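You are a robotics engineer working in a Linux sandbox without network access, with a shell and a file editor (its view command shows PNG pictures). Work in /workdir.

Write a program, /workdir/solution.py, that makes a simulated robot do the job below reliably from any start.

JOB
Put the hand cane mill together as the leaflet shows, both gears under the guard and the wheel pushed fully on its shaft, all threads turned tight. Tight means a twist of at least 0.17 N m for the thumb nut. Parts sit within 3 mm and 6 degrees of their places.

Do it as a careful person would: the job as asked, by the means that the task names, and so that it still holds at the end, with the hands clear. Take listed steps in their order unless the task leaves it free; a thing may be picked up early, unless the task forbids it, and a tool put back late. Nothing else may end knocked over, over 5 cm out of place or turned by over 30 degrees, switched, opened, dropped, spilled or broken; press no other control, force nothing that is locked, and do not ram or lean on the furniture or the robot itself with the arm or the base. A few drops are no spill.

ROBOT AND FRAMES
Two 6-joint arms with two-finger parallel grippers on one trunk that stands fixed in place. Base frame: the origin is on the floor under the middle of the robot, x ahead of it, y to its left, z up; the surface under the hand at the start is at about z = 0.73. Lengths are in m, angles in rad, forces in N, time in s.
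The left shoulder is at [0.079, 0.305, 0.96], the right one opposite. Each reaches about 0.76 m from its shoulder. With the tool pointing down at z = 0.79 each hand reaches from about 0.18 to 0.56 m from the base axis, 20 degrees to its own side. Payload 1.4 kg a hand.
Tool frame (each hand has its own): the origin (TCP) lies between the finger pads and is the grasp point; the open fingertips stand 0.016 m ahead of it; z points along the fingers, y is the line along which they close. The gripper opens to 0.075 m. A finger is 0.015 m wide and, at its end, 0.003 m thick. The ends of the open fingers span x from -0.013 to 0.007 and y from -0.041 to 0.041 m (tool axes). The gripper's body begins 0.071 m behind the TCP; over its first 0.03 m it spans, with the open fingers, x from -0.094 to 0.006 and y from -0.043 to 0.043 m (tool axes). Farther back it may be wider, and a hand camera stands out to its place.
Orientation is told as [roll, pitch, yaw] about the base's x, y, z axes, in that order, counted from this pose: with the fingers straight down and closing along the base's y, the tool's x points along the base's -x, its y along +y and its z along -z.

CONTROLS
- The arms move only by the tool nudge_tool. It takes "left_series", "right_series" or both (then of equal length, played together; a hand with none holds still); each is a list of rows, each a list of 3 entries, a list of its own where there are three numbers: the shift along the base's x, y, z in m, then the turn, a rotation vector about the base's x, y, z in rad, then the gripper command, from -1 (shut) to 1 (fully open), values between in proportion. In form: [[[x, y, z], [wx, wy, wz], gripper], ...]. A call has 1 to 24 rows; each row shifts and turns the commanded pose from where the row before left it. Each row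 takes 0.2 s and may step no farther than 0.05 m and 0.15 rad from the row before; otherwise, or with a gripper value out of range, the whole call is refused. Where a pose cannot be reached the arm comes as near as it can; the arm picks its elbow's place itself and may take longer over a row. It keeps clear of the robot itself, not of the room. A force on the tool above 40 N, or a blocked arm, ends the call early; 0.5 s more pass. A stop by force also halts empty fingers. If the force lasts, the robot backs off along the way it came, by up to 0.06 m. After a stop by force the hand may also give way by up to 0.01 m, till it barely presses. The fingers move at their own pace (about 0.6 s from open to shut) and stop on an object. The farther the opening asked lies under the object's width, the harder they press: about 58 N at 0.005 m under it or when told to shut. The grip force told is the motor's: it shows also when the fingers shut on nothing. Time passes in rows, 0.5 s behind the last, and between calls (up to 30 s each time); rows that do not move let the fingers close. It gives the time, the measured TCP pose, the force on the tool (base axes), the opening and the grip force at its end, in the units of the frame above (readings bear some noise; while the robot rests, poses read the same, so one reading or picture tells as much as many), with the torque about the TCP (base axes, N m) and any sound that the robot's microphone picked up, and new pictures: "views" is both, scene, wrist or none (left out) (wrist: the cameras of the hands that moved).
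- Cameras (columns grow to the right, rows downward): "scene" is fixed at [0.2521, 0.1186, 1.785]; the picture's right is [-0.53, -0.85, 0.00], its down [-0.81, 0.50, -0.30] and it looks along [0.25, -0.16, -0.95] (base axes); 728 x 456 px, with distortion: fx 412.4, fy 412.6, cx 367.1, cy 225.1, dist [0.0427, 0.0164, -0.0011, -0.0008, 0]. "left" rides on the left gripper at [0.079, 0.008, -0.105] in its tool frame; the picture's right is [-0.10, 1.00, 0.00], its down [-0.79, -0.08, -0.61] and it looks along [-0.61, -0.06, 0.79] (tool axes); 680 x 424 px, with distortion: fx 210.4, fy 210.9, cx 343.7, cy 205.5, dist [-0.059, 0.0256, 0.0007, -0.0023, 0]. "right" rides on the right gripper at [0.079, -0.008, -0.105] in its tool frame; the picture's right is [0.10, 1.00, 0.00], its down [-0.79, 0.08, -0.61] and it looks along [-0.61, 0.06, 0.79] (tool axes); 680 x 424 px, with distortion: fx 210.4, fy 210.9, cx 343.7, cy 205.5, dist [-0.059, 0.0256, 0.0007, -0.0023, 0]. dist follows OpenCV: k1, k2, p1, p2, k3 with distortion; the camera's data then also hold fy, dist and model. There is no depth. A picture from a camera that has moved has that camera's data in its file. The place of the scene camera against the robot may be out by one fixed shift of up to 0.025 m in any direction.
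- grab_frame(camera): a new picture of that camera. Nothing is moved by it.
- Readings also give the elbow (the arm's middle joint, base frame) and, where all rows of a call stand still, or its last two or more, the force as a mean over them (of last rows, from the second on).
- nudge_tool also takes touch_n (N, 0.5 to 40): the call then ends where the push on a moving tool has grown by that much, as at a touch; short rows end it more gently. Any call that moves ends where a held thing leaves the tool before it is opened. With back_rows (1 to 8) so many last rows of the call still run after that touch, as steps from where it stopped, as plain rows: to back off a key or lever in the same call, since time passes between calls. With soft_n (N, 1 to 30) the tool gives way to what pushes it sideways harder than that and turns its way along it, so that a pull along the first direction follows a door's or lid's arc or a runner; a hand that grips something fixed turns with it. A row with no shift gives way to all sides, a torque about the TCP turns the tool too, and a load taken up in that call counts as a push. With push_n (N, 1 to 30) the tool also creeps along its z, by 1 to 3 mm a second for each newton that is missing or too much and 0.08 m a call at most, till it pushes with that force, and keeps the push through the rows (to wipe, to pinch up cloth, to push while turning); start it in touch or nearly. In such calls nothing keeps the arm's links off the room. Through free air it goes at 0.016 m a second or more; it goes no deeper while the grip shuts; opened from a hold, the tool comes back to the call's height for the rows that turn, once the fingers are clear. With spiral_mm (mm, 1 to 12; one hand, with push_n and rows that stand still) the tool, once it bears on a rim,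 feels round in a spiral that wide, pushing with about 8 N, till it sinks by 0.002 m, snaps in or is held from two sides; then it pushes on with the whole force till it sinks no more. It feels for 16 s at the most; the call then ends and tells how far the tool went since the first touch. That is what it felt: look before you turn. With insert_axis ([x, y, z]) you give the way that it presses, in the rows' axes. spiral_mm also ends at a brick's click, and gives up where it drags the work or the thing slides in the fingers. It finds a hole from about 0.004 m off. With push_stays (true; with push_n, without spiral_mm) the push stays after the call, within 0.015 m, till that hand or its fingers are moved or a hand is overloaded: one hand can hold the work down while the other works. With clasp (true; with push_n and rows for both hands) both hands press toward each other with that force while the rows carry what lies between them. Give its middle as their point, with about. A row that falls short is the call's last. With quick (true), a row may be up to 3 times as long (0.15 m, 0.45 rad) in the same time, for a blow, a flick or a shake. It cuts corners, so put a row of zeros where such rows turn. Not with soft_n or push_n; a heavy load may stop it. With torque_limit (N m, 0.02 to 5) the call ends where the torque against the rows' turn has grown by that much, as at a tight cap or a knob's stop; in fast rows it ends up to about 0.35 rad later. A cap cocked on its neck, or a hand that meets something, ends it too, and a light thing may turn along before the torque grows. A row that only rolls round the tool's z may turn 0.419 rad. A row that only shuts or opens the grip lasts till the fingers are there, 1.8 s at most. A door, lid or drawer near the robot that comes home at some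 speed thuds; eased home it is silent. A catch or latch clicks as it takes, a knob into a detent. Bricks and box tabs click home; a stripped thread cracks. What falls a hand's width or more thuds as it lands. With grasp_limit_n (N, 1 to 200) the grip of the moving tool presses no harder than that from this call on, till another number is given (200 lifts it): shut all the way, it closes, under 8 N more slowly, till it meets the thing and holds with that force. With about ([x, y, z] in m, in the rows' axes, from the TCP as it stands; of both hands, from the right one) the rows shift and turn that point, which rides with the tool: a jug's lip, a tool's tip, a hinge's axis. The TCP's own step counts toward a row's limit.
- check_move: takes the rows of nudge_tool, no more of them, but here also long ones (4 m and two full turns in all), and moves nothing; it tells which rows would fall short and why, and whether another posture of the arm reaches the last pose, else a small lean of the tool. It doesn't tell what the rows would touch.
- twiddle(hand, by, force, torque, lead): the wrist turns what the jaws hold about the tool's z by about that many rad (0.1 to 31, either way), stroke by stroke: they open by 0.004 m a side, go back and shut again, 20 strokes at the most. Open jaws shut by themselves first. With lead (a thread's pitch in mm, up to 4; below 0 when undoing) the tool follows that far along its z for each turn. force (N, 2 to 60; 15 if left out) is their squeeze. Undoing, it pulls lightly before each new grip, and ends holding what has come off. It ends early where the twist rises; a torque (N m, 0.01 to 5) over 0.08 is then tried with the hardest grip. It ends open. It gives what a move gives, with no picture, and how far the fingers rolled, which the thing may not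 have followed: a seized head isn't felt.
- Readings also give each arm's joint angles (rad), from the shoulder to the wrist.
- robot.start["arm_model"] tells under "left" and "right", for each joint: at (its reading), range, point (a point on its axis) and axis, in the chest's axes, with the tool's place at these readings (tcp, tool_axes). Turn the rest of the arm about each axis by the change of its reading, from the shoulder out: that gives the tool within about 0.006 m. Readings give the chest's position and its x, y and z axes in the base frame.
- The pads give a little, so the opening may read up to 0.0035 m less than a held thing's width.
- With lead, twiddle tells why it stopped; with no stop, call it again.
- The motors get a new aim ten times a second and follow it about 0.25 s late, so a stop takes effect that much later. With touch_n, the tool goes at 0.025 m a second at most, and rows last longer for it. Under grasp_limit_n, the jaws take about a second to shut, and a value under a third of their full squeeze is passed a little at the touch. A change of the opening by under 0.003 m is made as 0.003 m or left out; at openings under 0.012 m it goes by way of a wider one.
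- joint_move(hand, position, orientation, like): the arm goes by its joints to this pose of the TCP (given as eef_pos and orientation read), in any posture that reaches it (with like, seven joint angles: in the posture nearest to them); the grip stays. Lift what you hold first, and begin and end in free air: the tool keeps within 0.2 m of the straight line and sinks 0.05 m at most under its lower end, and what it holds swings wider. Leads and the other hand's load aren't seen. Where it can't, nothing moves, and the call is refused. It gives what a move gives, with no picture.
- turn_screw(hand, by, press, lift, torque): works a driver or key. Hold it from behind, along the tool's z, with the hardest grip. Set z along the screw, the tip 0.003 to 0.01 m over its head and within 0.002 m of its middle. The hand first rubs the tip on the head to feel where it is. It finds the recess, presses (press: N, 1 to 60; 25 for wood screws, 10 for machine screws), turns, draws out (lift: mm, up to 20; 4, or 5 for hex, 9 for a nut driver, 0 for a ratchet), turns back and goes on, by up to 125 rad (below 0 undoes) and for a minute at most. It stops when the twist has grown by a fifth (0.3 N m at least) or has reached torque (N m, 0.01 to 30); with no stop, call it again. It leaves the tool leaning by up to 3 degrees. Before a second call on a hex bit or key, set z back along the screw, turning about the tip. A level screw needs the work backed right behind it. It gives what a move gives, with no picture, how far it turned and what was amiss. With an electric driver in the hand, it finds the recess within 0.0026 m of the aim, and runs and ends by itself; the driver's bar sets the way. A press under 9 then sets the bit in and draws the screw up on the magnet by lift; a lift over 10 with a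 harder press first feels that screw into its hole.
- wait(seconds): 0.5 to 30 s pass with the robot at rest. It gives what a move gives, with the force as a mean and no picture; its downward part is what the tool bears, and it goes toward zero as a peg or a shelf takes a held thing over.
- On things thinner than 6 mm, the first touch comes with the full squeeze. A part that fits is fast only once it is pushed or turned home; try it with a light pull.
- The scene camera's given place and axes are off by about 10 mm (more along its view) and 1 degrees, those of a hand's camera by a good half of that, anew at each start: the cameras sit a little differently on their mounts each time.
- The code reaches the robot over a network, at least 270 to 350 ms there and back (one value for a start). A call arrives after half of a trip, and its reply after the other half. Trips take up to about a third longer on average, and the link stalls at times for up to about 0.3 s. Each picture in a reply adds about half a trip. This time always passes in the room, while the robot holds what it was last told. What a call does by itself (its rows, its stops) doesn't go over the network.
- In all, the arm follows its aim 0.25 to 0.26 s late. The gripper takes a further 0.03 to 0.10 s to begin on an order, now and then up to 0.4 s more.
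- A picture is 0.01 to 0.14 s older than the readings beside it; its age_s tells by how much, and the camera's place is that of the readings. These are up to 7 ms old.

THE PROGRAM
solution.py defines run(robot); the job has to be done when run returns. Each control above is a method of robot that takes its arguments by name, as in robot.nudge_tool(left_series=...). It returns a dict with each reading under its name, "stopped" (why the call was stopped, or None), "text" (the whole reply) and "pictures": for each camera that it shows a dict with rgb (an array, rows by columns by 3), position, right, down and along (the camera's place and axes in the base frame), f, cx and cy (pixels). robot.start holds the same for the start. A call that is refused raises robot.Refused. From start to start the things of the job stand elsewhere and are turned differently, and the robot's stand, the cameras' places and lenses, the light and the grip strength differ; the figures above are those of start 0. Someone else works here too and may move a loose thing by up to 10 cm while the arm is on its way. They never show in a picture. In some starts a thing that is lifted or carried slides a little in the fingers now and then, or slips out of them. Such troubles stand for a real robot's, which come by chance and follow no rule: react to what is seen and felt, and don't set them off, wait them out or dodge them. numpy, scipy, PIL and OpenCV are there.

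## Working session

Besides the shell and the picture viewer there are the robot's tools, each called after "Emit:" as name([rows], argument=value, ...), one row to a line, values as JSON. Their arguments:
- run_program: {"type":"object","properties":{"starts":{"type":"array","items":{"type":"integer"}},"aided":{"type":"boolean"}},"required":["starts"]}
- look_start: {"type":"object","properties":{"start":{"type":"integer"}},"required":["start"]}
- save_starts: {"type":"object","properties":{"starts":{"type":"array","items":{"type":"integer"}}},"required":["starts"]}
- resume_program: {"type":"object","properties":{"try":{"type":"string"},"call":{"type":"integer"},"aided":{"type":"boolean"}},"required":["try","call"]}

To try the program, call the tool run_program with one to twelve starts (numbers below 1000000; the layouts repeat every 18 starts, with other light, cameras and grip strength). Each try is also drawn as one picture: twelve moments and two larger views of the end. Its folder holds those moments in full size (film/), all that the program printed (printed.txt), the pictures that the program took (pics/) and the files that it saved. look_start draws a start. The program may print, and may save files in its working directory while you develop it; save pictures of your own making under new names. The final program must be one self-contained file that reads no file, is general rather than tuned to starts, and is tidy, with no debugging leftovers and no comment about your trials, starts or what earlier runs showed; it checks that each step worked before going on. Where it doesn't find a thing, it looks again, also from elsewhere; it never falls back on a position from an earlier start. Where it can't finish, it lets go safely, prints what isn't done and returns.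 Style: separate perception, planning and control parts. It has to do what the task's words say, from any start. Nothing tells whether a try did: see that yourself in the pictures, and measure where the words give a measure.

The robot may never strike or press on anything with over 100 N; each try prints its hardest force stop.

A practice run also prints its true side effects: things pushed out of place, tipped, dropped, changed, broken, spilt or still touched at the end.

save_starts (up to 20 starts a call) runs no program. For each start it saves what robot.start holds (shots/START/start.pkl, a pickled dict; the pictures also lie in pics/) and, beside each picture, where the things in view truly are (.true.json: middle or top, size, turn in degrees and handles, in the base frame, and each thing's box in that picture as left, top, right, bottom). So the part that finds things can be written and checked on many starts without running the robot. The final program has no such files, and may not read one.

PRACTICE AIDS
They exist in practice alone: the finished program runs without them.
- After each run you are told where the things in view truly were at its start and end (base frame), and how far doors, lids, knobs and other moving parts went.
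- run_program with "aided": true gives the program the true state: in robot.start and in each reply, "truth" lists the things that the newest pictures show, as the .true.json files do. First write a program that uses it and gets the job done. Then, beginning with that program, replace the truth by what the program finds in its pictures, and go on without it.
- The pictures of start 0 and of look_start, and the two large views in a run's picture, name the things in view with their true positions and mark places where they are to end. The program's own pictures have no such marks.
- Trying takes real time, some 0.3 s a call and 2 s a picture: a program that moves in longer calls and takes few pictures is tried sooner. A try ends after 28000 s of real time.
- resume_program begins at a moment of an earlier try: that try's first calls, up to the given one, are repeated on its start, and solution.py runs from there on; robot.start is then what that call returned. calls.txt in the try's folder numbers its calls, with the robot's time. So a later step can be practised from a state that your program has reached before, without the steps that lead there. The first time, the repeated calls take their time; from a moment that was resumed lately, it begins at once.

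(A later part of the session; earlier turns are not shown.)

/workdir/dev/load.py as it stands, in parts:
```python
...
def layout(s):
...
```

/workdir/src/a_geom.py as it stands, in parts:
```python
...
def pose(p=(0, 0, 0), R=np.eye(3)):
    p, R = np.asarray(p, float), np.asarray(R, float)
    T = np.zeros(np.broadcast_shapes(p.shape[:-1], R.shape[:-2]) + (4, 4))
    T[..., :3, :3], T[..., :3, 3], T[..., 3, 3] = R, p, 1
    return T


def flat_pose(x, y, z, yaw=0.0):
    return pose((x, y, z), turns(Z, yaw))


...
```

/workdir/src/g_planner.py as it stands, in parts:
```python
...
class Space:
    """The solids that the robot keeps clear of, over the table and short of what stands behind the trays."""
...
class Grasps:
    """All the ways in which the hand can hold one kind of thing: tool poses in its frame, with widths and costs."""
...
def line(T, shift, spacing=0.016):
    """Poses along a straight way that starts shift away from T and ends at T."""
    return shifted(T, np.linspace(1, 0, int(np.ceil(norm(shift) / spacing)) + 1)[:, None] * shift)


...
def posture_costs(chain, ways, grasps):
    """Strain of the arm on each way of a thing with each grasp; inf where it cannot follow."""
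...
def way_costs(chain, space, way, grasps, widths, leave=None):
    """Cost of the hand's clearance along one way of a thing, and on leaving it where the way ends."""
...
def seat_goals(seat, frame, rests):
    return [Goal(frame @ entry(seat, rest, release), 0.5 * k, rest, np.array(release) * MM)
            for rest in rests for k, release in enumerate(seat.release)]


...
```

```bash
cd /workdir; cat src/c_vision.py; cat src/d_chain.py
```

```text
# ======================================================================================
# Perception: pictures and the fitting of models to them
# ======================================================================================
def ramp(value, low, high):
    return np.clip((value - low) / (high - low), 0, 1)


class Picture:
    """A picture with its lens, its colour gradients and each paint's likelihood for every pixel."""

    def __init__(self, data, balance=(1, 1, 1)):
        self.focal = np.array([data['f'], data['fy']], float)
        self.centre = np.array([data['cx'], data['cy']], float)
        self.dist = np.asarray(data['dist'], float)
        self.given = pose(data['position'], orthonormal(np.c_[data['right'], data['down'], data['along']]))
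        self.rgb = np.asarray(data['rgb'])
        self.height, self.width = self.rgb.shape[:2]
        self.field = 1.02 * np.hypot(self.width, self.height) / 2 / self.focal[0]
        image = cv2.GaussianBlur(self.rgb.astype(np.float32) / 255, (0, 0), 0.6)
        self.slope_x = cv2.Scharr(image, -1, 1, 0, scale=1 / 32)
        self.slope_y = cv2.Scharr(image, -1, 0, 1, scale=1 / 32)
        self.level = cv2.blur(image.max(2), (5, 5)) + 0.15
        self.paints = self._paint_likelihoods(image * np.float32(balance))

    @staticmethod
    def _paint_likelihoods(image):
        hue, saturation, value = cv2.split(cv2.cvtColor(image, cv2.COLOR_RGB2HSV))

        def tone(middle, full, none, grey, strong):
            return ramp(abs((hue - middle + 180) % 360 - 180), none, full) * ramp(saturation, grey, strong)

        lit = ramp(value, 0.04, 0.10)
        return {BLUE: tone(212, 15, 30, 0.12, 0.28) * lit,
                BRASS: tone(32, 9, 15, 0.48, 0.62) * lit,
                RED: tone(356, 12, 22, 0.35, 0.5) * lit,
                YELLOW: tone(52, 7, 13, 0.4, 0.58) * lit,
                BLACK: ramp(value, 0.42, 0.25) * ramp(saturation * value, 0.12, 0.06)}

    def project(self, points):
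        """Pixels of points in the camera's frame."""
        xy = points[..., :2] / np.maximum(points[..., 2:], 1e-4)
        k1, k2, p1, p2, k3 = self.dist
        x, y = xy[..., 0], xy[..., 1]
        r2 = x * x + y * y
        gain = 1 + r2 * (k1 + r2 * (k2 + r2 * k3))
        bent = np.stack([x * gain + 2 * p1 * x * y + p2 * (r2 + 2 * x * x),
                         y * gain + 2 * p2 * x * y + p1 * (r2 + 2 * y * y)], axis=-1)
        return bent * self.focal + self.centre

    def rays(self, pixels):
        """Unit rays in the camera's frame."""
        K = np.array([[self.focal[0], 0, self.centre[0]], [0, self.focal[1], self.centre[1]], [0, 0, 1]])
        xy = cv2.undistortPoints(np.asarray(pixels, float).reshape(-1, 1, 2), K, self.dist)[:, 0]
        return unit(np.c_[xy, np.ones(len(xy))])

    def shows(self, points, border=3):
        pixels = self.project(points)
        return ((points[..., 2] > 0.02) & (np.hypot(points[..., 0], points[..., 1]) < self.field * points[..., 2])
                & (pixels > border).all(-1) & (pixels < [self.width - 1 - border, self.height - 1 - border]).all(-1))

    @staticmethod
    def sample(image, pixels):
        pixels = pixels.astype(np.float32)
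        return cv2.remap(image, pixels[..., 0], pixels[..., 1], cv2.INTER_LINEAR, borderMode=cv2.BORDER_REPLICATE)


def first_hits(scene, rays, shrink=0.0):
    """Distance and paint of what each camera ray meets; scene lists (shape, pose in the camera's frame)."""
    reach, paint = np.full(len(rays), np.inf), np.zeros(len(rays), int)
    for shape, T in scene:
        r, p = shape.cast(-T[:3, :3].T @ T[:3, 3], rays @ T[:3, :3], shrink)
        paint, reach = np.where(r < reach, p, paint), np.minimum(r, reach)
    return reach, paint


class Outline:
    """The visible edge points of one model in a picture, with the picture's edges near each of them."""

    def __init__(self, picture, shape, T, scene, window, spacing=3.0, most=500):
        self.picture, self.shape, self.window = picture, shape, int(window)
        points = apply(T, shape.points)
        facing = np.einsum('nkd,nd->nk', shape.normals, points @ T[:3, :3])
        index = np.flatnonzero(picture.shows(points) & (~shape.smooth | (facing[:, 0] * facing[:, 1] < 0)))
        points = points[index]
        pixels = picture.project(points)
        tangent = picture.project(points + shape.along[index] @ T[:3, :3].T * 1e-4) - pixels
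        length = np.linalg.norm(tangent, axis=1) * shape.step / 1e-4
        spacing = max(spacing, length.sum() / (2 * most))
        keep = np.diff(np.floor(np.cumsum(np.minimum(length, spacing)) / spacing + 1e-6), prepend=0) > 0
        self.whole = int(keep.sum())
        keep[keep] = (first_hits(scene, unit(points[keep]), 0.25 * MM)[0]
                      > np.linalg.norm(points[keep], axis=1) - 0.3 * MM)
        self.index, self.pixels, self.spacing = index[keep], pixels[keep], spacing
        self.points = shape.points[self.index]
        self.normal = unit(tangent[keep]) @ np.array([[0, 1.0], [-1.0, 0]])
        self.count = len(self.index)
        if self.count:
            self._search(scene)

    def _search(self, scene):
        picture, normal = self.picture, self.normal
        offsets = np.arange(-self.window - 3, self.window + 4, dtype=float)
        line = self.pixels[:, None] + offsets[:, None] * normal[:, None]
        gx, gy = picture.sample(picture.slope_x, line), picture.sample(picture.slope_y, line)
        nx, ny = normal[:, None, :1], normal[:, None, 1:]
        across = np.linalg.norm(gx * nx + gy * ny, axis=2)
        lengthwise = np.linalg.norm(gx * ny - gy * nx, axis=2)
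        strength = np.maximum(across - 1.2 * lengthwise, 0) / picture.sample(picture.level, line)
        before, here, after = across[:, 2:-4], across[:, 3:-3], across[:, 4:-2]
        strength = strength[:, 3:-3] ** 2
        weight = strength / (strength + 0.035 ** 2) * ((here > before) & (here >= after))
        self.own = self.shape.point_paints[self.index]
        self.sides = [first_hits(scene, picture.rays(self.pixels + k * 1.5 * normal))[1] for k in (-1, 1)]
        self.rim = (self.sides[0] == self.own) != (self.sides[1] == self.own)
        for paint in set(self.own) & set(picture.paints):
            rows = self.own == paint
            likely = picture.sample(picture.paints[paint], line[rows])
            for side, seen in zip(self.sides, (likely[:, 1:-5], likely[:, 5:-1])):
                weight[rows] *= np.where((side[rows] == paint)[:, None], 0.15 + 0.85 * seen, 1 - 0.8 * seen)
        place = offsets[3:-3] + np.clip(0.5 * (after - before) / (2 * here - before - after + 1e-9), -0.5, 0.5)
        best = np.argsort(-weight, axis=1)[:, :min(8, 2 + self.window // 2)]
        self.found, self.weight = np.take_along_axis(place, best, 1), np.take_along_axis(weight, best, 1)

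    def linearise(self, points):
        """Offsets along the normals of the points (camera's frame), and their gradients by those points."""
        pixels = self.picture.project(points[:, None] + np.vstack([np.zeros(3), np.eye(3) * 1e-5]))
        offset = ((pixels - self.pixels[:, None]) * self.normal[:, None]).sum(2)
        return offset[:, 0], (offset[:, 1:] - offset[:, :1]) / 1e-5

    def match(self, offset, sigma):
        """For each point, how far the picture's edge lies beyond the offset, and the confidence in that."""
        gap = self.found - offset[:, None]
        share = self.weight * np.exp(-0.5 * (gap / sigma) ** 2)
        total = share.sum(1)
        return (share * gap).sum(1) / (total + 1e-9), total / (total + 0.15)

    def table(self, sigma):
        """Log likelihood of each point's offset, in half pixels from -window."""
        grid = np.arange(-2 * self.window, 2 * self.window + 1, dtype=np.float32) / 2
        bumps = self.weight[..., None] * np.exp(-0.5 * ((self.found[..., None] - grid) / sigma) ** 2)
        table = np.log1p(bumps.max(1) / 0.2).astype(np.float32)
        table[:, [0, -1]] = 0
        return table


def search_step(outlines, offsets, gradients, covariance, rng, tries=500):
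    """The parameter step, drawn from a Gaussian, that lays the outlines best on the picture's edges."""
    offset, gradient = np.concatenate(offsets), np.vstack(gradients)
    window = outlines[0].window
    values, vectors = np.linalg.eigh(covariance)
    root = (vectors * np.sqrt(np.maximum(values, 0)))[:, values > 1e-12]
    gradient = (gradient @ root).astype(np.float32)
    size = root.shape[1]
    mean, spread = np.zeros(size), np.eye(size) * 1.3
    rows = np.arange(len(offset)) * (4 * window + 1)
    for _ in range(8):
        sigma = max(0.9, 0.4 * np.sqrt(((gradient @ spread) ** 2).sum(1).mean()))
        table = np.vstack([o.table(sigma) for o in outlines]).ravel()
        steps = mean + rng.standard_normal((tries, size)) @ spread.T
        steps[0] = mean
        at = np.clip(2 * (steps.astype(np.float32) @ gradient.T + offset + window) + 0.5, 0, 4 * window)
        score = table[at.astype(int) + rows].sum(1) - 1.5 * (steps ** 2).sum(1)
        elite = steps[np.argsort(-score)[:tries // 16]]
        mean = elite.mean(0)
        spread = np.linalg.cholesky(0.85 * np.atleast_2d(np.cov(elite.T)) + 0.1 * spread @ spread.T)
        if sigma <= 0.9:
            break
    return root @ mean



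# ======================================================================================
# Kinematics
# ======================================================================================
class Chain:
    """One arm: a turning base, three pitch joints, and a wrist that swings sideways and rolls."""
    JOINTS = [0, 1, 3, 4, 5, 6]

    def __init__(self, model, chest):
        at, points = np.array(model['at'])[self.JOINTS], np.array(model['point'])[self.JOINTS]
        self.low, self.high = np.array(model['range'])[self.JOINTS].T
        self.base = chest @ pose(np.r_[points[0, :2], points[1, 2]])
        self.shoulder = norm(points[1, :2] - points[0, :2])
        self.upper, self.fore = norm(points[2] - points[1]), norm(points[3] - points[2])
        outward = turns(Z, -at[0]) @ X
        forearm = points[3] - points[2]
        self.kink = at[1] + at[2] - np.arctan2(forearm @ outward, forearm[2])
        pitch = at[1:4].sum()
        down = outward * np.sin(pitch) + Z * np.cos(pitch)
        self.drop = (points[4] - points[3]) @ down
        self.tcp = np.array(model['tool_axes']) @ (model['tcp'] - points[3] - self.drop * down)
        self.low[2] = self.kink + 10 * DEG

    def links(self, q):
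        """Poses of the upper arm, the forearm, the wrist and the tool; q may be an array of postures."""
        q = np.moveaxis(q, -1, 0)
        T = self.base @ pose(R=turns(Z, -q[0])) @ pose(X * self.shoulder, turns(Y, q[1]))
        fore = T @ pose(Z * self.upper, turns(Y, q[2] - self.kink))
        wrist = fore @ pose(Z * self.fore, turns(Y, q[3] + self.kink))
        tool = wrist @ pose(Z * self.drop, turns(X, np.pi / 2 - q[4]) @ turns(Z, -q[5])) @ pose(self.tcp)
        return T, fore, wrist, tool

    def tool(self, q):
        return self.links(q)[3]

    def solve(self, T):
        """The joint angles for tool poses; NaN where the arm is too short."""
        T = inv(self.base) @ T
        wrist = T[..., :3, 3] - T[..., :3, :3] @ self.tcp
        azimuth = np.arctan2(wrist[..., 1], wrist[..., 0])
        R = turns(Z, -azimuth) @ T[..., :3, :3]
        pitch = np.arctan2(R[..., 0, 2], R[..., 2, 2]) % (2 * np.pi)
        out = norm(wrist[..., :2]) - self.shoulder - self.drop * np.sin(pitch)
        up = wrist[..., 2] - self.drop * np.cos(pitch)
        cosine = (out ** 2 + up ** 2 - self.upper ** 2 - self.fore ** 2) / (2 * self.upper * self.fore)
        bend = np.arccos(np.where(abs(cosine) <= 1, cosine, np.nan))
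        lift = np.arctan2(out, up) - np.arctan2(self.fore * np.sin(bend), self.upper + self.fore * np.cos(bend))
        return np.stack([-azimuth, lift, bend + self.kink, pitch - lift - bend - self.kink,
                         np.pi / 2 + np.arcsin(np.clip(R[..., 1, 2], -1, 1)),
                         np.arctan2(-R[..., 1, 0], R[..., 1, 1])], axis=-1)

    def room(self, q):
        """How far each joint is from its nearer limit."""
        return np.nan_to_num(np.minimum(q - self.low, self.high - q), nan=-1)

    def strain(self, q):
        """A cost that grows toward the joints' limits, the stretched elbow and the wrist's singular posture."""
        room = self.room(q) - np.array([0, 0, 10, 0, 8, 0]) * DEG
        return np.where(room.min(-1) > 4 * DEG, (ramp(room, 26 * DEG, 4 * DEG) ** 2).sum(-1), np.inf)

    def jacobian(self, q):
        """The tool's step, in its own axes, for a turn of each joint."""
        T = self.tool(q + np.vstack([np.zeros(6), 1e-5 * np.eye(6)]))
        return np.array([step_between(T[0], t) for t in T[1:]]).T / 1e-5

    def gravity(self, q, load):
        """The torque of the arm's own weight, and of a load at the tool, about each joint."""
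        upper, fore, wrist, tool = self.links(q + np.vstack([np.zeros(6), 1e-5 * np.eye(6)]))
        masses = [(1.5, upper, Z * self.upper / 2), (1.0, fore, Z * self.fore / 2), (0.45, wrist, (-0.04, 0, 0.074)),
                  (0.4, tool, -self.tcp), (0.6, tool, (-0.035, 0, -0.09)), (load, tool, (0, 0, 0))]
        energy = sum(9.81 * mass * (T[:, 2, :3] @ np.asarray(at, float) + T[:, 2, 3]) for mass, T, at in masses)
        return (energy[0] - energy[1:]) / 1e-5
```

```bash
cd /workdir; cat src/g_planner.py; cat dev/load.py tmp/site.py
```

```text
# ======================================================================================
# Planning: free space, grasps, regrasps and paths
# ======================================================================================
def hand_solids(tool, opening, fingers=FINGERS):
    return [(shape, tool @ pose(Y * side * opening / 2)) for shape, side in zip(fingers, (1, -1))] + [(PALM, tool)]


def hand_points(openings, fine):
    """Points on the hand, in the tool's frame, for each opening."""
    half = np.asarray(openings, float)[..., None, None] / 2 * Y
    rigid = np.vstack([PALM.skin(8 if fine else 18), CAMERA_STALK.skin(12 if fine else 22)])
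    fingers = [shape.skin(5 if fine else 11) + side * half for shape, side in zip(FINGER_HULLS, (1, -1))]
    return np.concatenate(fingers + [np.broadcast_to(rigid, half.shape[:-2] + rigid.shape)], axis=-2)


class Space:
    """The solids that the robot keeps clear of, over the table and short of what stands behind the trays."""

    def __init__(self, solids, back=np.inf, floor=TABLE):
        self.solids, self.back, self.floor = list(solids), back, floor
        corners = [apply(T, shape.vertices) for shape, T in self.solids]
        self.boxes = [(v.min(0) - FAR_ENOUGH, v.max(0) + FAR_ENOUGH) for v in corners]

    def plus(self, solids):
        return Space(self.solids + list(solids), self.back, self.floor)

    def gap(self, points):
        """The least clearance of each set of points; points has the shape (sets, points, 3)."""
        gap = np.full(len(points), FAR_ENOUGH)
        if not len(points):
            return gap
        low, high = points.min(1), points.max(1)
        gap = np.minimum(gap, np.minimum(low[:, 2] - self.floor, self.back - high[:, 0]))
        for (shape, T), (a, b) in zip(self.solids, self.boxes):
            sets = np.flatnonzero((low < b).all(1) & (high > a).all(1) & (gap > -2 * MM))
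            near = points[sets]
            i, j = np.nonzero(((near > a) & (near < b)).all(2))
            if len(i):
                np.minimum.at(gap, sets[i], shape.distance(apply(inv(T), near[i, j])))
        return gap

    def hand_gap(self, tools, openings, fine=True):
        openings = np.broadcast_to(openings, len(tools))
        return np.concatenate([np.zeros(0)] + [
            self.gap(apply(tools[i:i + 200], hand_points(openings[i:i + 200], fine))) for i in range(0, len(tools), 200)])

    def arm_gap(self, chain, q):
        links = chain.links(q)
        return self.gap(np.concatenate([apply(links[k], ARM_LINKS[k].skin(28)) for k in (1, 2)], axis=1))


class Grasps:
    """All the ways in which the hand can hold one kind of thing: tool poses in its frame, with widths and costs."""
    PLAY = 7 * MM
    known = {}

    @classmethod
    def of(cls, kind):
        if kind not in cls.known:
            cls.known[kind] = cls(kind)
        return cls.known[kind]

    def __init__(self, kind):
        around = turns(Y, np.arange(0, 360, 6) * DEG)
        around = np.concatenate([around, HALF_TURNS['z'] @ around])
        R = np.concatenate([aligning(Y, grip.axis) @ around for grip in kind.grips])
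        centres, _, widths, costs = (np.repeat(np.array(v), len(around), axis=0) for v in zip(*kind.grips))
        poses = pose(centres - R @ PAD, R)
        space = Space([(kind.shape, SAME)], floor=-np.inf)
        keep = np.flatnonzero(space.hand_gap(poses, widths + self.PLAY, fine=False) > 0.8 * MM)
        self.poses, self.widths = poses[keep], widths[keep]
        pad = np.array(list(itertools.product(np.linspace(-7, 6, 6), [0], np.linspace(-10, 12, 9)))) * MM
        depth = np.maximum(self.widths / 2 - 1.2 * MM, 0)[:, None, None] * Y
        touch = np.min([kind.shape.contains(apply(self.poses, pad + side * depth).reshape(-1, 3))
                        .reshape(len(keep), -1).mean(1) for side in (1, -1)], axis=0)
        lever = norm(np.cross(centres[keep] - kind.shape.middle, R[keep, :, 1]))
        self.costs = costs[keep] + ramp(touch, 0.6, 0.0) ** 2 + min(kind.mass, 0.5) * lever / 0.012


def line(T, shift, spacing=0.016):
    """Poses along a straight way that starts shift away from T and ends at T."""
    return shifted(T, np.linspace(1, 0, int(np.ceil(norm(shift) / spacing)) + 1)[:, None] * shift)


def entry(seat, rest, release):
    """The poses, in the frame's axes, through which a part comes from the free air to where it is let go."""
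    corners = np.array(seat.lead + [release], float) * MM
    return np.concatenate([line(shifted(rest, b), a - b)[:-1] for a, b in zip(corners, corners[1:])]
                          + [shifted(rest, corners[-1])[None]])


def clearance_cost(gap):
    return np.where(gap > 0.8 * MM, 3 * ramp(gap, 7 * MM, 0) ** 2 + 0.3 * ramp(gap, 15 * MM, 0), np.inf)


def posture_costs(chain, ways, grasps):
    """Strain of the arm on each way of a thing with each grasp; inf where it cannot follow."""
    costs = np.full((len(ways), len(grasps)), np.inf)
    for cost, way in zip(costs, ways):
        downward = -grasps[:, :3, 2] @ way[-1, 2, :3]
        left = np.flatnonzero(downward > -0.15)
        q = chain.solve(way[-1] @ grasps[left])
        strain = chain.strain(q)
        left, q, strain = (v[np.isfinite(strain)] for v in (left, q, strain))
        far = chain.solve(way[0] @ grasps[left])
        cost[left] = np.where(abs(far - q).max(-1) < 1.2, np.maximum(strain, chain.strain(far)), np.inf)
        cost += 0.3 * ramp(downward, 0.9, 0.0)
    return costs


def way_costs(chain, space, way, grasps, widths, leave=None):
    """Cost of the hand's clearance along one way of a thing, and on leaving it where the way ends."""
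    openings = widths + Grasps.PLAY
    gap = space.hand_gap(way[-1] @ grasps, openings, fine=False)
    checks = [(space, T) for T in way[::-1]] + ([] if leave is None else [(leave[0], T) for T in leave[1]])
    for k, (room, T) in enumerate(checks):
        left = np.flatnonzero(gap > 0.8 * MM)
        tools = T @ grasps[left]
        found = room.hand_gap(tools, openings[left], fine=k < len(way))
        gap[left] = np.minimum(gap[left], found if k < len(way) else np.where(found > 0.5 * MM, 1, -1))
        if k in (0, len(way) - 1):
            gap[left] = np.minimum(gap[left], room.arm_gap(chain, chain.solve(tools)) - 6 * MM)
    return clearance_cost(gap)


Goal = namedtuple('Goal', 'way cost rest release')
Leg = namedtuple('Leg', 'arm grasp width way goal')


def seat_goals(seat, frame, rests):
    return [Goal(frame @ entry(seat, rest, release), 0.5 * k, rest, np.array(release) * MM)
            for rest in rests for k, release in enumerate(seat.release)]


class Router:
    """Finds how to bring a thing from where it lies to a goal, by way of regrasps on the table if need be."""
    LEG_COST = 3.0

    def __init__(self, arms, space, kind, start, goals, spots):
        self.arms, self.space, self.kind, self.grasps = arms, space, kind, Grasps.of(kind)
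        self.start, self.goals, self.spots = [start], goals, spots

    def route(self, shun=lambda arm, grasps: 0.0):
        """The legs of the cheapest route, or None; shun gives added costs for the first grasp."""
        first = np.array([self._table(arm, self.start)[0] + shun(arm, self.grasps.poses) for arm in self.arms])
        if not np.isfinite(first).any():
            return None
        ways = [goal.way for goal in self.goals]
        self.first = first[:, None]
        self.last = np.array([self._table(arm, ways) + [[goal.cost] for goal in self.goals] for arm in self.arms])
        self.stages = [(self.start, self.first), (ways, self.last)]
        self.checked = [np.zeros(c.shape, bool) for _, c in self.stages]
        best, self.cost = self._search(self._direct)
        if self.cost > 2 * self.LEG_COST:
            self._add_stopovers()
            other, other_cost = self._search(self._by_stopovers)
            if other_cost < self.cost:
                best, self.cost = other, other_cost
        return best

    def _table(self, arm, ways):
        return posture_costs(arm.chain, ways, self.grasps.poses) + self.grasps.costs / 2

    def _add_stopovers(self):
        ways, tables = [], []
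        lift = np.r_[0, 0, 0.035]
        for bed in self.kind.beds:
            rests = np.array([flat_pose(x, y, TABLE, a * DEG) @ bed for x, y in self.spots for a in range(0, 360, 30)])
            if not len(rests):
                continue
            level = clearance_cost(Space([], floor=0).hand_gap(bed @ self.grasps.poses, self.grasps.widths, False))
            usable = np.flatnonzero(np.isfinite(level))
            ways += [line(T, lift) for T in rests]
            table = np.full((len(self.arms), len(rests), len(level)), np.inf, np.float32)
            for a, arm in enumerate(self.arms):
                table[a][:, usable] = (posture_costs(arm.chain, ways[-len(rests):], self.grasps.poses[usable])
                                       + (level + self.grasps.costs / 2)[usable])
            tables.append(table)
        if ways:
            self.stages.append((ways, np.concatenate(tables, axis=1)))
            self.checked.append(np.zeros(self.stages[-1][1].shape, bool))

    def _direct(self):
        total = self.first[:, 0] + self.last.min(1)
        return total.min(), [((0, 0), (1, None))]

    def _by_stopovers(self):
        if len(self.stages) < 3:
            return np.inf, []
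        table = self.stages[2][1]
        holding, trail, best = self.first[:, 0], [], (np.inf, [])
        for depth in (1, 2, 3):
            arrive = (holding[:, None] + table).transpose(1, 0, 2).reshape(table.shape[1], -1)
            regrasp = (arrive.min(1) + self.LEG_COST)[None, :, None] + table
            holding = regrasp.min(1)
            trail.append((arrive.argmin(1), regrasp.argmin(1).ravel()))
            total = (holding + self.last.min(1)).ravel()
            if total.min() < best[0]:
                held, stops = total.argmin(), [(1, None)]
                for came_with, taken_from in trail[::-1]:
                    stops.append((2, taken_from[held]))
                    held = came_with[taken_from[held]]
                stops = [(0, 0)] + stops[::-1]
                best = total.min(), list(zip(stops, stops[1:]))
            if best[0] < (depth + 2) * self.LEG_COST:
                break
        return best

    def _search(self, cheapest):
        """Checks the cheapest route for collisions, batch by batch, until it has passed all checks."""
        for _ in range(150):
            cost, hops = cheapest()
            if not np.isfinite(cost):
                break
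            legs = [self._check_hop(*hop) for hop in hops]
            if all(legs):
                return legs, cost
        return None, np.inf

    def _check_hop(self, origin, target):
        """The best leg between two stops if it is known to be free; otherwise checks some more of them."""
        (s, i), (t, j) = origin, target
        targets = self.stages[t][1] if j is None else self.stages[t][1][:, j:j + 1]
        total = self.stages[s][1][:, i:i + 1] + targets
        a, k, g = np.unravel_index(total.argmin(), total.shape)
        j = k if j is None else j
        if self.checked[s][a, i, g] and self.checked[t][a, j, g]:
            return Leg(self.arms[a], self.grasps.poses[g], self.grasps.widths[g], self.stages[t][0][j],
                       self.goals[j] if t == 1 else None)
        order = np.argsort(total[a, k])[:40]
        for stage, index in ((s, i), (t, j)):
            ways, costs = self.stages[stage]
            batch = order[np.isfinite(self.stages[s][1][a, i, order] + self.stages[t][1][a, j, order])
                          & ~self.checked[stage][a, index, order]]
            way = ways[index]
            leave = (self.space.plus([(self.kind.shape, way[-1])]),
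                     line(way[-1], 0.03 * unit(way[-2, :3, 3] - way[-1, :3, 3]))[:-1])
            costs[a, index, batch] += way_costs(self.arms[a].chain, self.space, way, self.grasps.poses[batch],
                                                self.grasps.widths[batch], leave)
            self.checked[stage][a, index, batch] = True
        return None


def posture_line(q0, q1, spacing=0.035):
    return q0 + np.linspace(0, 1, int(abs(q1 - q0).max() / spacing) + 2)[:, None] * (q1 - q0)


def find_path(chain, space, start, goal, opening, load, rng, margin=14 * MM):
    """Postures from start to goal that keep the arm and its load (points in the tool's frame) clear, or None."""
    points = np.vstack([hand_points(opening, False), load])

    def gaps(q):
        return np.minimum(space.gap(apply(chain.tool(q), points)), space.arm_gap(chain, q))

    ends = np.array([start, goal])
    allowance = gaps(ends) - 2.5 * MM
    marks = apply(chain.tool(ends), [(0, 0, 0), (0, 0, -0.12)])

    def free(a, b):
        q = posture_line(a, b)
        away = norm(apply(chain.tool(q), [(0, 0, 0), (0, 0, -0.12)])[:, None] - marks).min(2)
        need = np.minimum((allowance + 0.25 * np.maximum(away - 6 * MM, 0)).min(1), margin)
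        return all((gaps(q[k::3]) >= need[k::3]).all() for k in (1, 2, 0))

    if free(start, goal):
        return [start, goal]
    raise_arm = np.array([0, -1.0, 0.35, 0.65, 0, 0])
    trees = [[[start]], [[goal]]]
    for attempt in range(260):
        side = attempt % 2
        level = min(attempt / 40, 1.0)
        branch = trees[side][0 if attempt < 30 else rng.integers(len(trees[side]))]
        via = (branch[-1] + (ends[1 - side] - branch[-1]) * rng.choice([0, 0.15, 0.3, 0.5])
               + raise_arm * rng.uniform(0.06, 0.25 + 0.5 * level) + rng.standard_normal(6) * 0.35 * level ** 2)
        via = np.clip(via, chain.low + 5 * DEG, chain.high - 5 * DEG)
        if not free(branch[-1], via):
            continue
        trees[side].append(branch + [via])
        for other in sorted(trees[1 - side], key=lambda b: len(b) + norm(b[-1] - via))[:4]:
            if free(via, other[-1]):
                path = branch + [via] + other[::-1]
                return path[::-1] if side else path
    return None
import glob,pickle,json,time,sys,os
def source(upto='z'): return ''.join(open(f).read() for f in sorted(glob.glob('/workdir/src/*.py')) if os.path.basename(f)[0]<=upto)
for _f in sorted(glob.glob('/workdir/src/*.py')): exec(compile(open(_f).read(),_f,'exec'))
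np.set_printoptions(precision=2,suppress=True,linewidth=170)
U6=np.r_[[1e3]*3,[1/DEG]*3]
def start_of(s): return pickle.load(open(f'/workdir/shots/{s}/start.pkl','rb'))
def truth_of(s): return json.load(open(glob.glob(f'/workdir/shots/{s}/pics/*scene*.true.json')[0]))['things']
def grid(ims,cols,out='/workdir/tmp/a.png'):
    H=max(i.shape[0] for i in ims);W=max(i.shape[1] for i in ims)
    ims=[cv2.copyMakeBorder(i,0,H-i.shape[0],0,W-i.shape[1],0) for i in ims]
    while len(ims)%cols: ims.append(np.zeros_like(ims[0]))
    cv2.imwrite(out,np.vstack([np.hstack(ims[i:i+cols]) for i in range(0,len(ims),cols)]))
KINDS={'cane mill frame':FRAME,'juice pan':PAN,'half bearing':HALF,'double bearing':DOUBLE,'short roller':SHORT,'long roller':LONG,'gear guard':GUARD,'mill top plate':PLATE,'hand wheel':WHEEL,'feed chute':CHUTE,'thumb nut':NUT}
def layout(s):
    T=truth_of(s);g=lambda n:[t for t in T if t['name']==n]
    out=[]
    for tray,n,k,dy in((LEFT_TRAY,'juice pan',PAN,0),(RIGHT_TRAY,'mill top plate',PLATE,0)):
        t=g(n)[0];P=flat_pose(*t['centre'][:2],TABLE+.006,t['yaw']*DEG)@inv([p for kk,p in KIT[tray] if kk is k][0]);out.append([tray,P]);out+=[[kk,P@p] for kk,p in KIT[tray]]
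    t=g('feed chute')[0]
    if t['tilt']>10: [o for o in out if o[0] is CHUTE][0][1]=flat_pose(*t['centre'][:2],t['foot_top_z'][0],t['yaw']*DEG)@CHUTE.beds[2]
    hs=[o for o in out if o[0] is HALF][1:]
    for t in g('half bearing'):
        if t['tilt']<10 and min(norm(o[1][:2,3]-t['centre'][:2]) for o in hs)>.01: out[1][1]=flat_pose(*t['centre'],t['yaw']*DEG)
    t=g('cane mill frame')[0]
    return out,flat_pose(*t['centre'][:2],TABLE,t['yaw']*DEG)
exec(open('dev/load.py').read())
st=start_of(3);A=namedtuple('A','side chain')
arms=[A(s,Chain(st['arm_model'][s],pose(st['chest position'],np.array(st['chest axes']).T))) for s in('left','right')]
def study(s,x,y,yaw,spots=(),only=None,verbose=False):
    parts,_=layout(s);F=flat_pose(x,y,TABLE,yaw*DEG);fixed=[(FRAME.shape,F),(ROBOT_BEAM,SAME)];out=[]
    for seat in LEAFLET:
        k=seat.kind;c=[p for p in parts if p[0] is k and (k is not HALF or p[1][2,2]*seat.pose[2,2]>0)]
        c.sort(key=lambda p:p[1][1,3]*seat.pose[0,3]);p=c[0];parts=[o for o in parts if o is not p]
        if only is None or k in only:
            tw=k.twins if k is not WHEEL else pose(R=turns(Z,np.arange(6)*60*DEG+.4))
            t=time.time();r=Router(arms,Space(fixed+[(a.shape,b) for a,b in parts],0.79),k,line(p[1],Z*0.04),seat_goals(seat,F,seat.pose@tw),spots);legs=r.route()
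            out.append('%s%s%.1f'%(k.name.split()[0][:3],''.join(l.arm.side[0].upper() for l in legs) if legs else '-',getattr(r,'cost',np.inf)))
            if verbose and legs:
                for l in legs: T=l.way[-1]@l.grasp;print('  ',k.name,l.arm.side,'w',l.width,'g',l.grasp[:3,3]*1e3,l.grasp[:3,2],'end z',T[:3,2],'q',l.arm.chain.solve(T)/DEG,l.goal and l.goal.release,round(time.time()-t,1))
        fixed.append((k.shape,F@seat.pose))
    print(s,x,y,yaw,' '.join(out),flush=True)
if __name__=='__main__':
  for yaw in eval(sys.argv[1]): study(16,0.34,0,yaw)
```

```bash
cd /workdir; cat solution.py; cat dev/lib.py; cat tmp/armfit.py; cat mont.py crop.py crops.py
```

```text
import numpy as np, cv2, pickle
from scipy.spatial.transform import Rotation as Rot
R0=np.diag([-1.,1.,-1.])
def rpy2R(o): return Rot.from_euler('xyz',o).as_matrix()@R0
def R2rpy(R): return Rot.from_matrix(R@R0.T).as_euler('xyz')
def rv(v): return Rot.from_rotvec(v).as_matrix()
def logR(R): return Rot.from_matrix(R).as_rotvec()
def ori(yaw,tilt,roll=0.):
    "tilt outward (deg) in direction yaw (deg), then roll about vertical-ish tool axis"
    return rv([0,0,np.radians(yaw)])@rv([0,-np.radians(tilt),0])@rv([0,0,np.radians(roll)])@R0
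class Kin:
    def __init__(s,m,chest_p,chest_ax):
        idx=[0,1,3,4,5,6]; s.idx=idx
        C=np.array(chest_ax,float).T; p=np.array(chest_p,float)
        s.q0=np.array(m['at'])[idx]; s.lim=np.array(m['range'])[idx]
        s.pt=np.array(m['point'])[idx]@C.T+p
        a=np.array(m['axis'])[idx]@C.T; s.ax=a/np.linalg.norm(a,axis=1)[:,None]
        s.tcp=C@np.array(m['tcp'])+p; s.R=Rot.from_matrix(C@np.array(m['tool_axes']).T).as_matrix()
    def fk(s,q,jac=False):
        R=np.eye(3);t=np.zeros(3);P=[];A=[]
        for i in range(6):
            P.append(R@s.pt[i]+t);A.append(R@s.ax[i])
            Ri=cv2.Rodrigues(s.ax[i]*(q[i]-s.q0[i]))[0]
            t=t+R@(s.pt[i]-Ri@s.pt[i]);R=R@Ri
        p=R@s.tcp+t;Rt=R@s.R
        if not jac: return p,Rt
        P=np.array(P);A=np.array(A)
        return p,Rt,np.vstack([np.cross(A,p-P).T,A.T]),P
    def ik(s,p,R,q=None,it=60):
        q=s.q0.copy() if q is None else q.copy()
        for _ in range(it):
            pp,RR,J,_=s.fk(q,True)
            e=np.r_[p-pp,0.2*cv2.Rodrigues(R@RR.T)[0].ravel()];J[3:]*=0.2
            if np.linalg.norm(e)<1e-5:break
            d=np.linalg.solve(J.T@J+1e-4*np.eye(6),J.T@e);d*=min(1,0.3/np.abs(d).max())
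            q=np.clip(q+d,s.lim[:,0],s.lim[:,1])
        return q,np.linalg.norm(e)
class Arm:
    def __init__(s,robot,side):
        s.r=robot;s.side=side;st=robot.start
        s.p=np.array(st[side+'_eef_pos']);s.R=rpy2R(st[side+'_orientation']);s.g=1.;s.last=st
    def meas(s): return np.array(s.last[s.side+'_eef_pos']),rpy2R(s.last[s.side+'_orientation'])
    def go(s,p=None,R=None,g=None,step=0.04,rstep=0.12,hold=0,**kw):
        p=s.p if p is None else np.array(p,float);R=s.R if R is None else R
        if g is not None:s.g=g
        d=p-s.p;w=logR(R@s.R.T)
        n=max(1,int(np.ceil(max(np.linalg.norm(d)/step,np.linalg.norm(w)/rstep))))
        rows=[[list(d/n),list(w/n),s.g]]*n+[[[0,0,0],[0,0,0],s.g]]*hold
        for i in range(0,len(rows),24):
            s.last=s.r.nudge_tool(**{s.side+'_series':rows[i:i+24]},**kw)
            if s.last['stopped']: print('STOP',s.last['stopped']);break
        s.p=p;s.R=R
        mp,mR=s.meas();print(s.side,'cmd',p.round(4),'err mm',((mp-p)*1e3).round(1),'deg',np.degrees(logR(mR@R.T)).round(1),'F',s.last[s.side+'_ft_force'],'w',s.last[s.side+'_grip_width'])
        return s.last
    def look(s):
        r=s.r.grab_frame(camera=s.side);return r
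def run(robot):
    st=robot.start
    arms={s:Arm(robot,s) for s in('left','right')}
    K={s:Kin(st['arm_model'][s],st['chest position'],st['chest axes']) for s in arms}
    Q={s:K[s].q0.copy() for s in arms};log=[]
    def jgo(s,q,g):
        a=arms[s];k=K[s];q0=Q[s];n=int(np.ceil(np.abs(q-q0).max()/0.045))+1
        rows=[]
        for u in np.linspace(0,1,n+1)[1:]:
            p,R=k.fk(q0+(q-q0)*u);rows.append([list(p-a.p),list(logR(R@a.R.T)),g]);a.p,a.R=p,R
        rows+=[[[0,0,0],[0,0,0],g]]*3;a.g=g
        for i in range(0,len(rows),24):
            a.last=robot.nudge_tool(**{s+'_series':rows[i:i+24]})
            if a.last['stopped']:print('STOP',a.last['stopped'])
        Q[s]=q;return a.last
    def to(s,p,R,g):
        q,e=K[s].ik(np.array(p),R)
        if e>1e-3: print('noik',s,p);return None
        r=jgo(s,q,g);d=np.linalg.norm(arms[s].meas()[0]-p)
        if d>0.006:print('off',s,d)
        return r
    def snap(cam,r):
        p=robot.grab_frame(camera=cam)
        log.append(dict(side=cam,pic=p['pictures'][cam],read={k:v for k,v in r.items() if k not in('pictures','text','truth')}))
    up=ori(-45,30)
    for rl,g,obs in((0,1.,0),(0,-1.,0),(90,1.,0),(90,0.,0),(-90,1.,0),(-90,-1.,0),(45,1.,0),(-45,1.,0),(0,1.,1),(90,1.,1),(-90,1.,1),(-45,0.,1)):
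        R=ori(-70,55)@rv([0,0,np.radians(rl)])
        ax=np.array([0.33,0.03,0.86]);to('left',ax+R@np.array([0.044,0,0]),R,g)
        r=to('right',[0.36,0.03,1.02] if obs==0 else [0.34,-0.03,0.97],ori(70,20) if obs==0 else ori(80,60),-1.)
        if r: snap('right',r);snap('left',r)
    jgo('right',K['right'].q0,1.)
    f=[t for t in st['truth'] if 'frame' in t['name']][0];Rf=rv([0,0,np.radians(f['yaw'])]);c=np.r_[f['centre'][:2],0.73]
    post=c+Rf@np.array([-0.053,0.024,0.115]);yaw=f['yaw']+90
    L=arms['left'];to('left',[0.35,0.2,1.0],ori(yaw,0),1.)
    to('left',post+[0,0,0.07],ori(yaw,15),0.5);L.go(post,hold=2);r=L.go(g=-1.,hold=4);snap('left',r)
    for i in range(4): r=L.go(L.p+[0,0,0.01],hold=3);print(r['left_torque'],[t for t in robot.grab_frame(camera='scene')['truth'] if 'frame' in t['name']])
    snap('left',r)
    L.go(L.p+[-0.16,-0.1,0],rv([0,0,-0.8])@L.R,step=0.015,rstep=0.05,hold=3);L.go(L.p+[0,0,-0.04],step=0.01,hold=3);L.go(g=1.,hold=4);L.go(L.p+[0,0,0.1])
    pickle.dump(dict(log=log,truth=st['truth'],start={k:v for k,v in st.items() if k!='pictures'}),open('views.pkl','wb'))
import pickle,json,glob,time,sys,os
from scipy.spatial.transform import Rotation as Rot
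exec(open('/workdir/old/a_geom_v1.py').read());exec(open('/workdir/dev/models.py').read());exec(open('/workdir/old/c_vision_v1.py').read())
np.set_printoptions(precision=2,suppress=True,linewidth=170)
if os.path.exists('/workdir/dev/params.json'):
    for k,v in json.load(open('/workdir/dev/params.json')).items():
        for a,b in v.items():
            if k in PARAMS and a in PARAMS[k]: PARAMS[k][a]=b
def build(k): f,g=MODELS[k];return Shape(*f(PARAMS[g]))
KIND={'cane mill frame':'frame','juice pan':'pan','half bearing':'half','double bearing':'double','short roller':'short','long roller':'long','gear guard':'guard','mill top plate':'plate','hand wheel':'wheel','feed chute':'chute','thumb nut':'nut'}
def from_truth(truth):
    out=[]
    for t in truth:
        k=KIND[t['name']];c=np.array(t['centre']);yaw=t['yaw']*DEG;z=t['foot_top_z'][0]
        if k in('half','double'): T=pose(c,rot(Z*yaw)@rot(X*t['tilt']*DEG))
        elif k in('short','long'):
            T=flat_pose(*c,yaw+np.pi/2);p=PARAMS['roller'];T=T@pose([-(p.g0+(p.s1 if k=='short' else p.h1))/2*MM,0,0])
        elif k=='chute':
            if t['tilt']>10: continue
            T=flat_pose(c[0],c[1],0.736,yaw)
        else: T=flat_pose(c[0],c[1],z,yaw)
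        out.append([k,T])
    return out
def draw(pic,scene,s=2,which=None,roi=None,gamma=0.75):
    im=(255*(pic.rgb[...,::-1]/255.)**gamma).astype(np.uint8)
    flip=pic.width==680
    if flip: im=im[::-1,::-1]
    x0,y0,x1,y1=roi or (0,0,pic.width,pic.height)
    im=cv2.resize(np.ascontiguousarray(im[y0:y1,x0:x1]),None,fx=s,fy=s,interpolation=cv2.INTER_CUBIC)
    for i,(sh,T) in enumerate(scene):
        if which is not None and i not in which: continue
        o=Outline(pic,sh,T,scene,3,spacing=1.0,most=5000)
        if not o.count: continue
        g,c=o.match(np.zeros(o.count),0.8)
        for u,cc in zip(o.pixels,c):
            if flip:u=np.array([679,423])-u
            u=(u-[x0,y0]+0.5)*s-0.5
            cv2.circle(im,(int(u[0]*16),int(u[1]*16)),14 if s>2.5 else 10,(0,255,0) if cc>0.5 else (255,0,255),-1,cv2.LINE_AA,4)
    return im
def grid(ims,cols,out):
    H=max(i.shape[0] for i in ims);W=max(i.shape[1] for i in ims)
    ims=[cv2.copyMakeBorder(i,0,H-i.shape[0],0,W-i.shape[1],0) for i in ims]
    while len(ims)%cols: ims.append(np.zeros_like(ims[0]))
    cv2.imwrite(out,np.vstack([np.hstack(ims[i:i+cols]) for i in range(0,len(ims),cols)]))
def loadpic(f):
    d=json.load(open(f.replace('.png','.json')));d['rgb']=cv2.imread(f)[...,::-1].copy();return d
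def cam_grad(C,pc,g):
    "gradient of offsets by camera step (world axes)"
    gw=g@C[:3,:3].T;return -np.c_[gw,np.cross(pc@C[:3,:3].T,gw)]
def obj_grad(C,T,pl,g):
    gw=g@C[:3,:3].T;return np.c_[gw,np.cross(pl@T[:3,:3].T,gw)]
def fit_cam(pic,C,bodies,blockers,sig=(0.008,3*DEG),kinds=None,wins=(30,12,5),rng=np.random.default_rng(0)):
    cov=np.diag([sig[0]]*3+[sig[1]]*3)**2;C0=C
    for w in wins:
        scene=[(sh,inv(C)@T) for k,sh,T in bodies]
        os_=[(Outline(pic,sh,T,scene+blockers,w,spacing=4,most=250),T) for (k,_,_),(sh,T) in zip(bodies,scene) if kinds is None or k in kinds]
        os_=[(o,T) for o,T in os_ if o.count>5]
        if not os_: return C,0,0
        L=[o.linearise(apply(T,o.points)) for o,T in os_];G=[cam_grad(C,apply(T,o.points),l[1]) for (o,T),l in zip(os_,L)]
        x=search_step([o for o,_ in os_],[l[0] for l in L],G,cov*(w/wins[0])**2,rng) if w>5 else np.zeros(6)
        GG=np.vstack(G)
        for sg in(2,1.5,1,1):
            M=[o.match(l[0]+g@x,sg) for (o,_),l,g in zip(os_,L,G)];r=np.concatenate([m[0] for m in M]);c=np.concatenate([m[1] for m in M])
            x=x+np.linalg.solve(GG.T@(GG*c[:,None])+np.linalg.inv(cov),GG.T@(c*r)-np.linalg.inv(cov)@(between(C0,C)+x))
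        C=moved(C,x)
    return C,c.mean(),len(c)
exec(open('dev/lib.py').read())
sys.path.insert(0,'dev');from base import Kin,rpy2R
from scipy.optimize import least_squares
sets=pickle.load(open('tmp/sets.pkl','rb'))
for s in sets[:2]:
  st=pickle.load(open(f"runs/{s['name']}/views.pkl",'rb'))['start']
  for side in('left','right'):
    K=Kin(st['arm_model'][side],st['chest position'],st['chest axes'])
    V=[v for v in s['views'] if v['side']==side and v['read'] and v['c']>0.4 and v['n']>300]
    D=[]
    for v in V:
        q=np.array(v['read'][side+'_joint angles'])[K.idx];Tt=pose(v['read'][side+'_eef_pos'],rpy2R(v['read'][side+'_orientation']))
        G=Picture(v['pic']).given;p,R,J,Pj=K.fk(q,True)
        D.append(dict(q=q,Tt=Tt,G=G,C=v['C'],J=J,Pj=Pj,cmd=v['cmd'],fk=pose(p,R),ft=v['read'][side+'_ft_force']))
    M=[inv(d['Tt'])@d['G'] for d in D];M0=M[0]
    print(s['name'],side,len(D),'mount spread',np.std([between(M0,m) for m in M],0)*1e3,'fk-read',np.abs([between(d['fk'],d['Tt']) for d in D]).max(0)*1e3)
    E=np.array([between(d['G'],d['C']) for d in D]);U=np.r_[[1e3]*3,[1/DEG]*3];print('  raw',E.mean(0)*U,E.std(0)*U)
    def tau(d):
        A=d['J'][3:].T;Pj=d['Pj'];Tt=d['Tt']
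        ms=[(1.5,(Pj[1]+Pj[2])/2,1),(1.0,(Pj[2]+Pj[3])/2,2),(0.45,Pj[4],3),(0.4,Pj[5],4),(0.6,apply(Tt,[-.035,0,-.09]),5)]
        return np.array([sum(A[j]@np.cross(c-Pj[j],[0,0,-9.81*m]) for m,c,k in ms if k>=j) for j in range(6)])
    for d in D:d['tau']=tau(d)
    def pred(x,d,mode):
        dq=x[:6].copy()
        if mode>0: dq+=x[12:18]*d['tau']
        if mode>1: dq+=x[18:24]*np.tanh(d['tau']/0.05)
        if mode>2: dq+=x[30:36]*d['q']
        if mode>3: dq+=x[36:42]*np.sign(d['cmd']-d['q'])
        p,R=K.fk(d['q']+dq);T=pose(p,R)@inv(d['fk'])@d['G']@moved(np.eye(4),x[6:12])
        return moved(np.eye(4),x[24:30])@T
    for mode in range(5):
        pr=np.r_[[2*DEG]*6,[4*MM]*3,[.5*DEG]*3,[1*DEG]*12,[1*MM]*3,[.05*DEG]*3,[1*DEG]*12]
        f=lambda x:np.r_[np.concatenate([between(pred(x,d,mode),d['C'])/np.r_[[.5*MM]*3,[.15*DEG]*3] for d in D]),x/pr]
        r=least_squares(f,np.zeros(42),loss='soft_l1',x_scale=pr);x=r.x
        R=np.array([between(pred(x,d,mode),d['C'])*U for d in D])
        print('  mode',mode,'res',1.48*np.median(abs(R),0),'max',abs(R).max(0))
        if mode in(2,4): print('     off',x[:6]/DEG,'mount',x[6:12]*U,'\n     compl',x[12:18]/DEG,'lash',x[18:24]/DEG,*(('\n     scale',x[30:36]/DEG,'dir',x[36:42]/DEG) if mode==4 else()))
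import sys,cv2,glob,numpy as np
# mont.py out cols scale rot180 files...
out=sys.argv[1];cols=int(sys.argv[2]);s=float(sys.argv[3]);rot=int(sys.argv[4]);fs=sys.argv[5:]
ims=[]
for f in fs:
    im=cv2.imread(f)
    if rot: im=im[::-1,::-1].copy()
    im=cv2.resize(im,None,fx=s,fy=s,interpolation=cv2.INTER_CUBIC if s>1 else cv2.INTER_AREA)
    cv2.putText(im,f.split('/')[-1],(5,18),0,0.55,(0,255,255),2);ims.append(im)
H=max(i.shape[0] for i in ims);W=max(i.shape[1] for i in ims)
ims=[cv2.copyMakeBorder(i,0,H-i.shape[0],0,W-i.shape[1],0) for i in ims]
while len(ims)%cols: ims.append(np.zeros_like(ims[0]))
cv2.imwrite(out,np.vstack([np.hstack(ims[i:i+cols]) for i in range(0,len(ims),cols)]))
import sys,cv2
# crop.py file x0 y0 x1 y1 scale out ; wrist pictures are turned upright first
f=sys.argv[1]; x0,y0,x1,y1=map(int,sys.argv[2:6]); s=float(sys.argv[6]); out=sys.argv[7] if len(sys.argv)>7 else 'tmp/c.png'
im=cv2.imread(f)
if im.shape[1]==680: im=im[::-1,::-1]
im=im[y0:y1,x0:x1]
cv2.imwrite(out,cv2.resize(im,None,fx=s,fy=s,interpolation=cv2.INTER_CUBIC))
import sys,cv2,numpy as np
# crops.py out cols size  file:x0,y0,w  ... (upright coords, square crops, brightened)
out=sys.argv[1];cols=int(sys.argv[2]);S=int(sys.argv[3]);ims=[]
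for a in sys.argv[4:]:
    f,b=a.split(':');x,y,w=map(int,b.split(','))
    im=cv2.imread(f)
    if im.shape[1]==680: im=im[::-1,::-1]
    c=cv2.getRectSubPix(np.ascontiguousarray(im),(w,w),(x+w/2-.5,y+w/2-.5))
    c=(255*(c/255.)**0.7).astype(np.uint8)
    ims.append(cv2.resize(c,(S,S),interpolation=cv2.INTER_CUBIC))
while len(ims)%cols: ims.append(np.zeros_like(ims[0]))
cv2.imwrite(out,np.vstack([np.hstack(ims[i:i+cols]) for i in range(0,len(ims),cols)]))
```

View /workdir/start0/pics/000_scene.png

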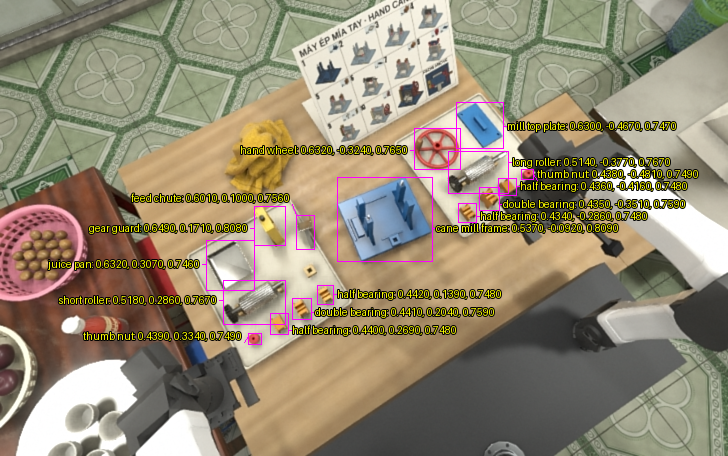

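```bash
cd /workdir; cat > tmp/why.py <<'EOF'
exec(open('tmp/site.py').read().split("if __name__")[0])
def why(s,x,y,yaw,idx):
    parts,_=layout(s);F=flat_pose(x,y,TABLE,yaw*DEG);fixed=[(FRAME.shape,F),(ROBOT_BEAM,SAME)]
    for n,seat in enumerate(LEAFLET):
        k=seat.kind;c=[p for p in parts if p[0] is k and (k is not HALF or p[1][2,2]*seat.pose[2,2]>0)]
        c.sort(key=lambda p:p[1][1,3]*seat.pose[0,3]);p=c[0];parts=[o for o in parts if o is not p]
        if n in idx:
            sp=Space(fixed+[(a.shape,b) for a,b in parts],0.79);G=Grasps.of(k);way=line(p[1],Z*.04)
            print(k.name,'at',p[1][:3,3],len(G.poses))
            for arm in arms:
                def full(way):
                    c=posture_costs(arm.chain,[way],G.poses)[0];i=np.flatnonzero(np.isfinite(c));n0=len(i)
                    c[i]+=way_costs(arm.chain,sp,way,G.poses[i],G.widths[i]);return c,n0
                a,n0=full(way);print(' ',arm.side,'pick reach',n0,'free',np.isfinite(a).sum())
                if np.isfinite(a).any():
                    z=G.poses[np.isfinite(a)][:,:3,2]@p[1][:3,:3].T;print('     tilt min',np.degrees(np.arccos(-z[:,2])).min())
                tot=0;both=0
                for g in seat_goals(seat,F,seat.pose@k.twins):
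                    b,n1=full(g.way);tot+=np.isfinite(b).sum();both+=np.isfinite(a+b).sum()
                print('     seat free',tot,'both',both)
        fixed.append((k.shape,F@seat.pose))
why(16,0.34,0,int(sys.argv[1]),eval(sys.argv[2]))
EOF
time python tmp/why.py -90 "(0,1,2,3,12,13)"
```

```text
juice pan at [0.69 0.56 0.74] 1184
  left pick reach 86 free 1
     tilt min 42.00000000000002
     seat free 20 both 0
  right pick reach 0 free 0
     seat free 20 both 0
half bearing at [ 0.47 -0.05  0.75] 1680
  left pick reach 161 free 12
     tilt min 17.999999999999986
     seat free 68 both 0
  right pick reach 192 free 21
     tilt min 0.0
     seat free 68 both 0
half bearing at [0.49 0.39 0.75] 1680
  left pick reach 226 free 96
     tilt min 0.0
     seat free 68 both 3
  right pick reach 0 free 0
     seat free 58 both 0
short roller at [0.57 0.53 0.77] 4464
  left pick reach 736 free 115
     tilt min 15.000000000369738
     seat free 576 both 0
  right pick reach 0 free 0
     seat free 624 both 0
feed chute at [0.56 0.39 0.74] 1494
  left pick reach 90 free 80
     tilt min 11.999999999999988
     seat free 0 both 0
  right pick reach 0 free 0
     seat free 0 both 0
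gear guard at [0.7  0.42 0.74] 1741
  left pick reach 98 free 82
     tilt min 42.00000000000002
     seat free 323 both 3
  right pick reach 0 free 0
     seat free 88 both 0
real	0m17.772s
user	0m28.440s
sys	0m0.327s
```

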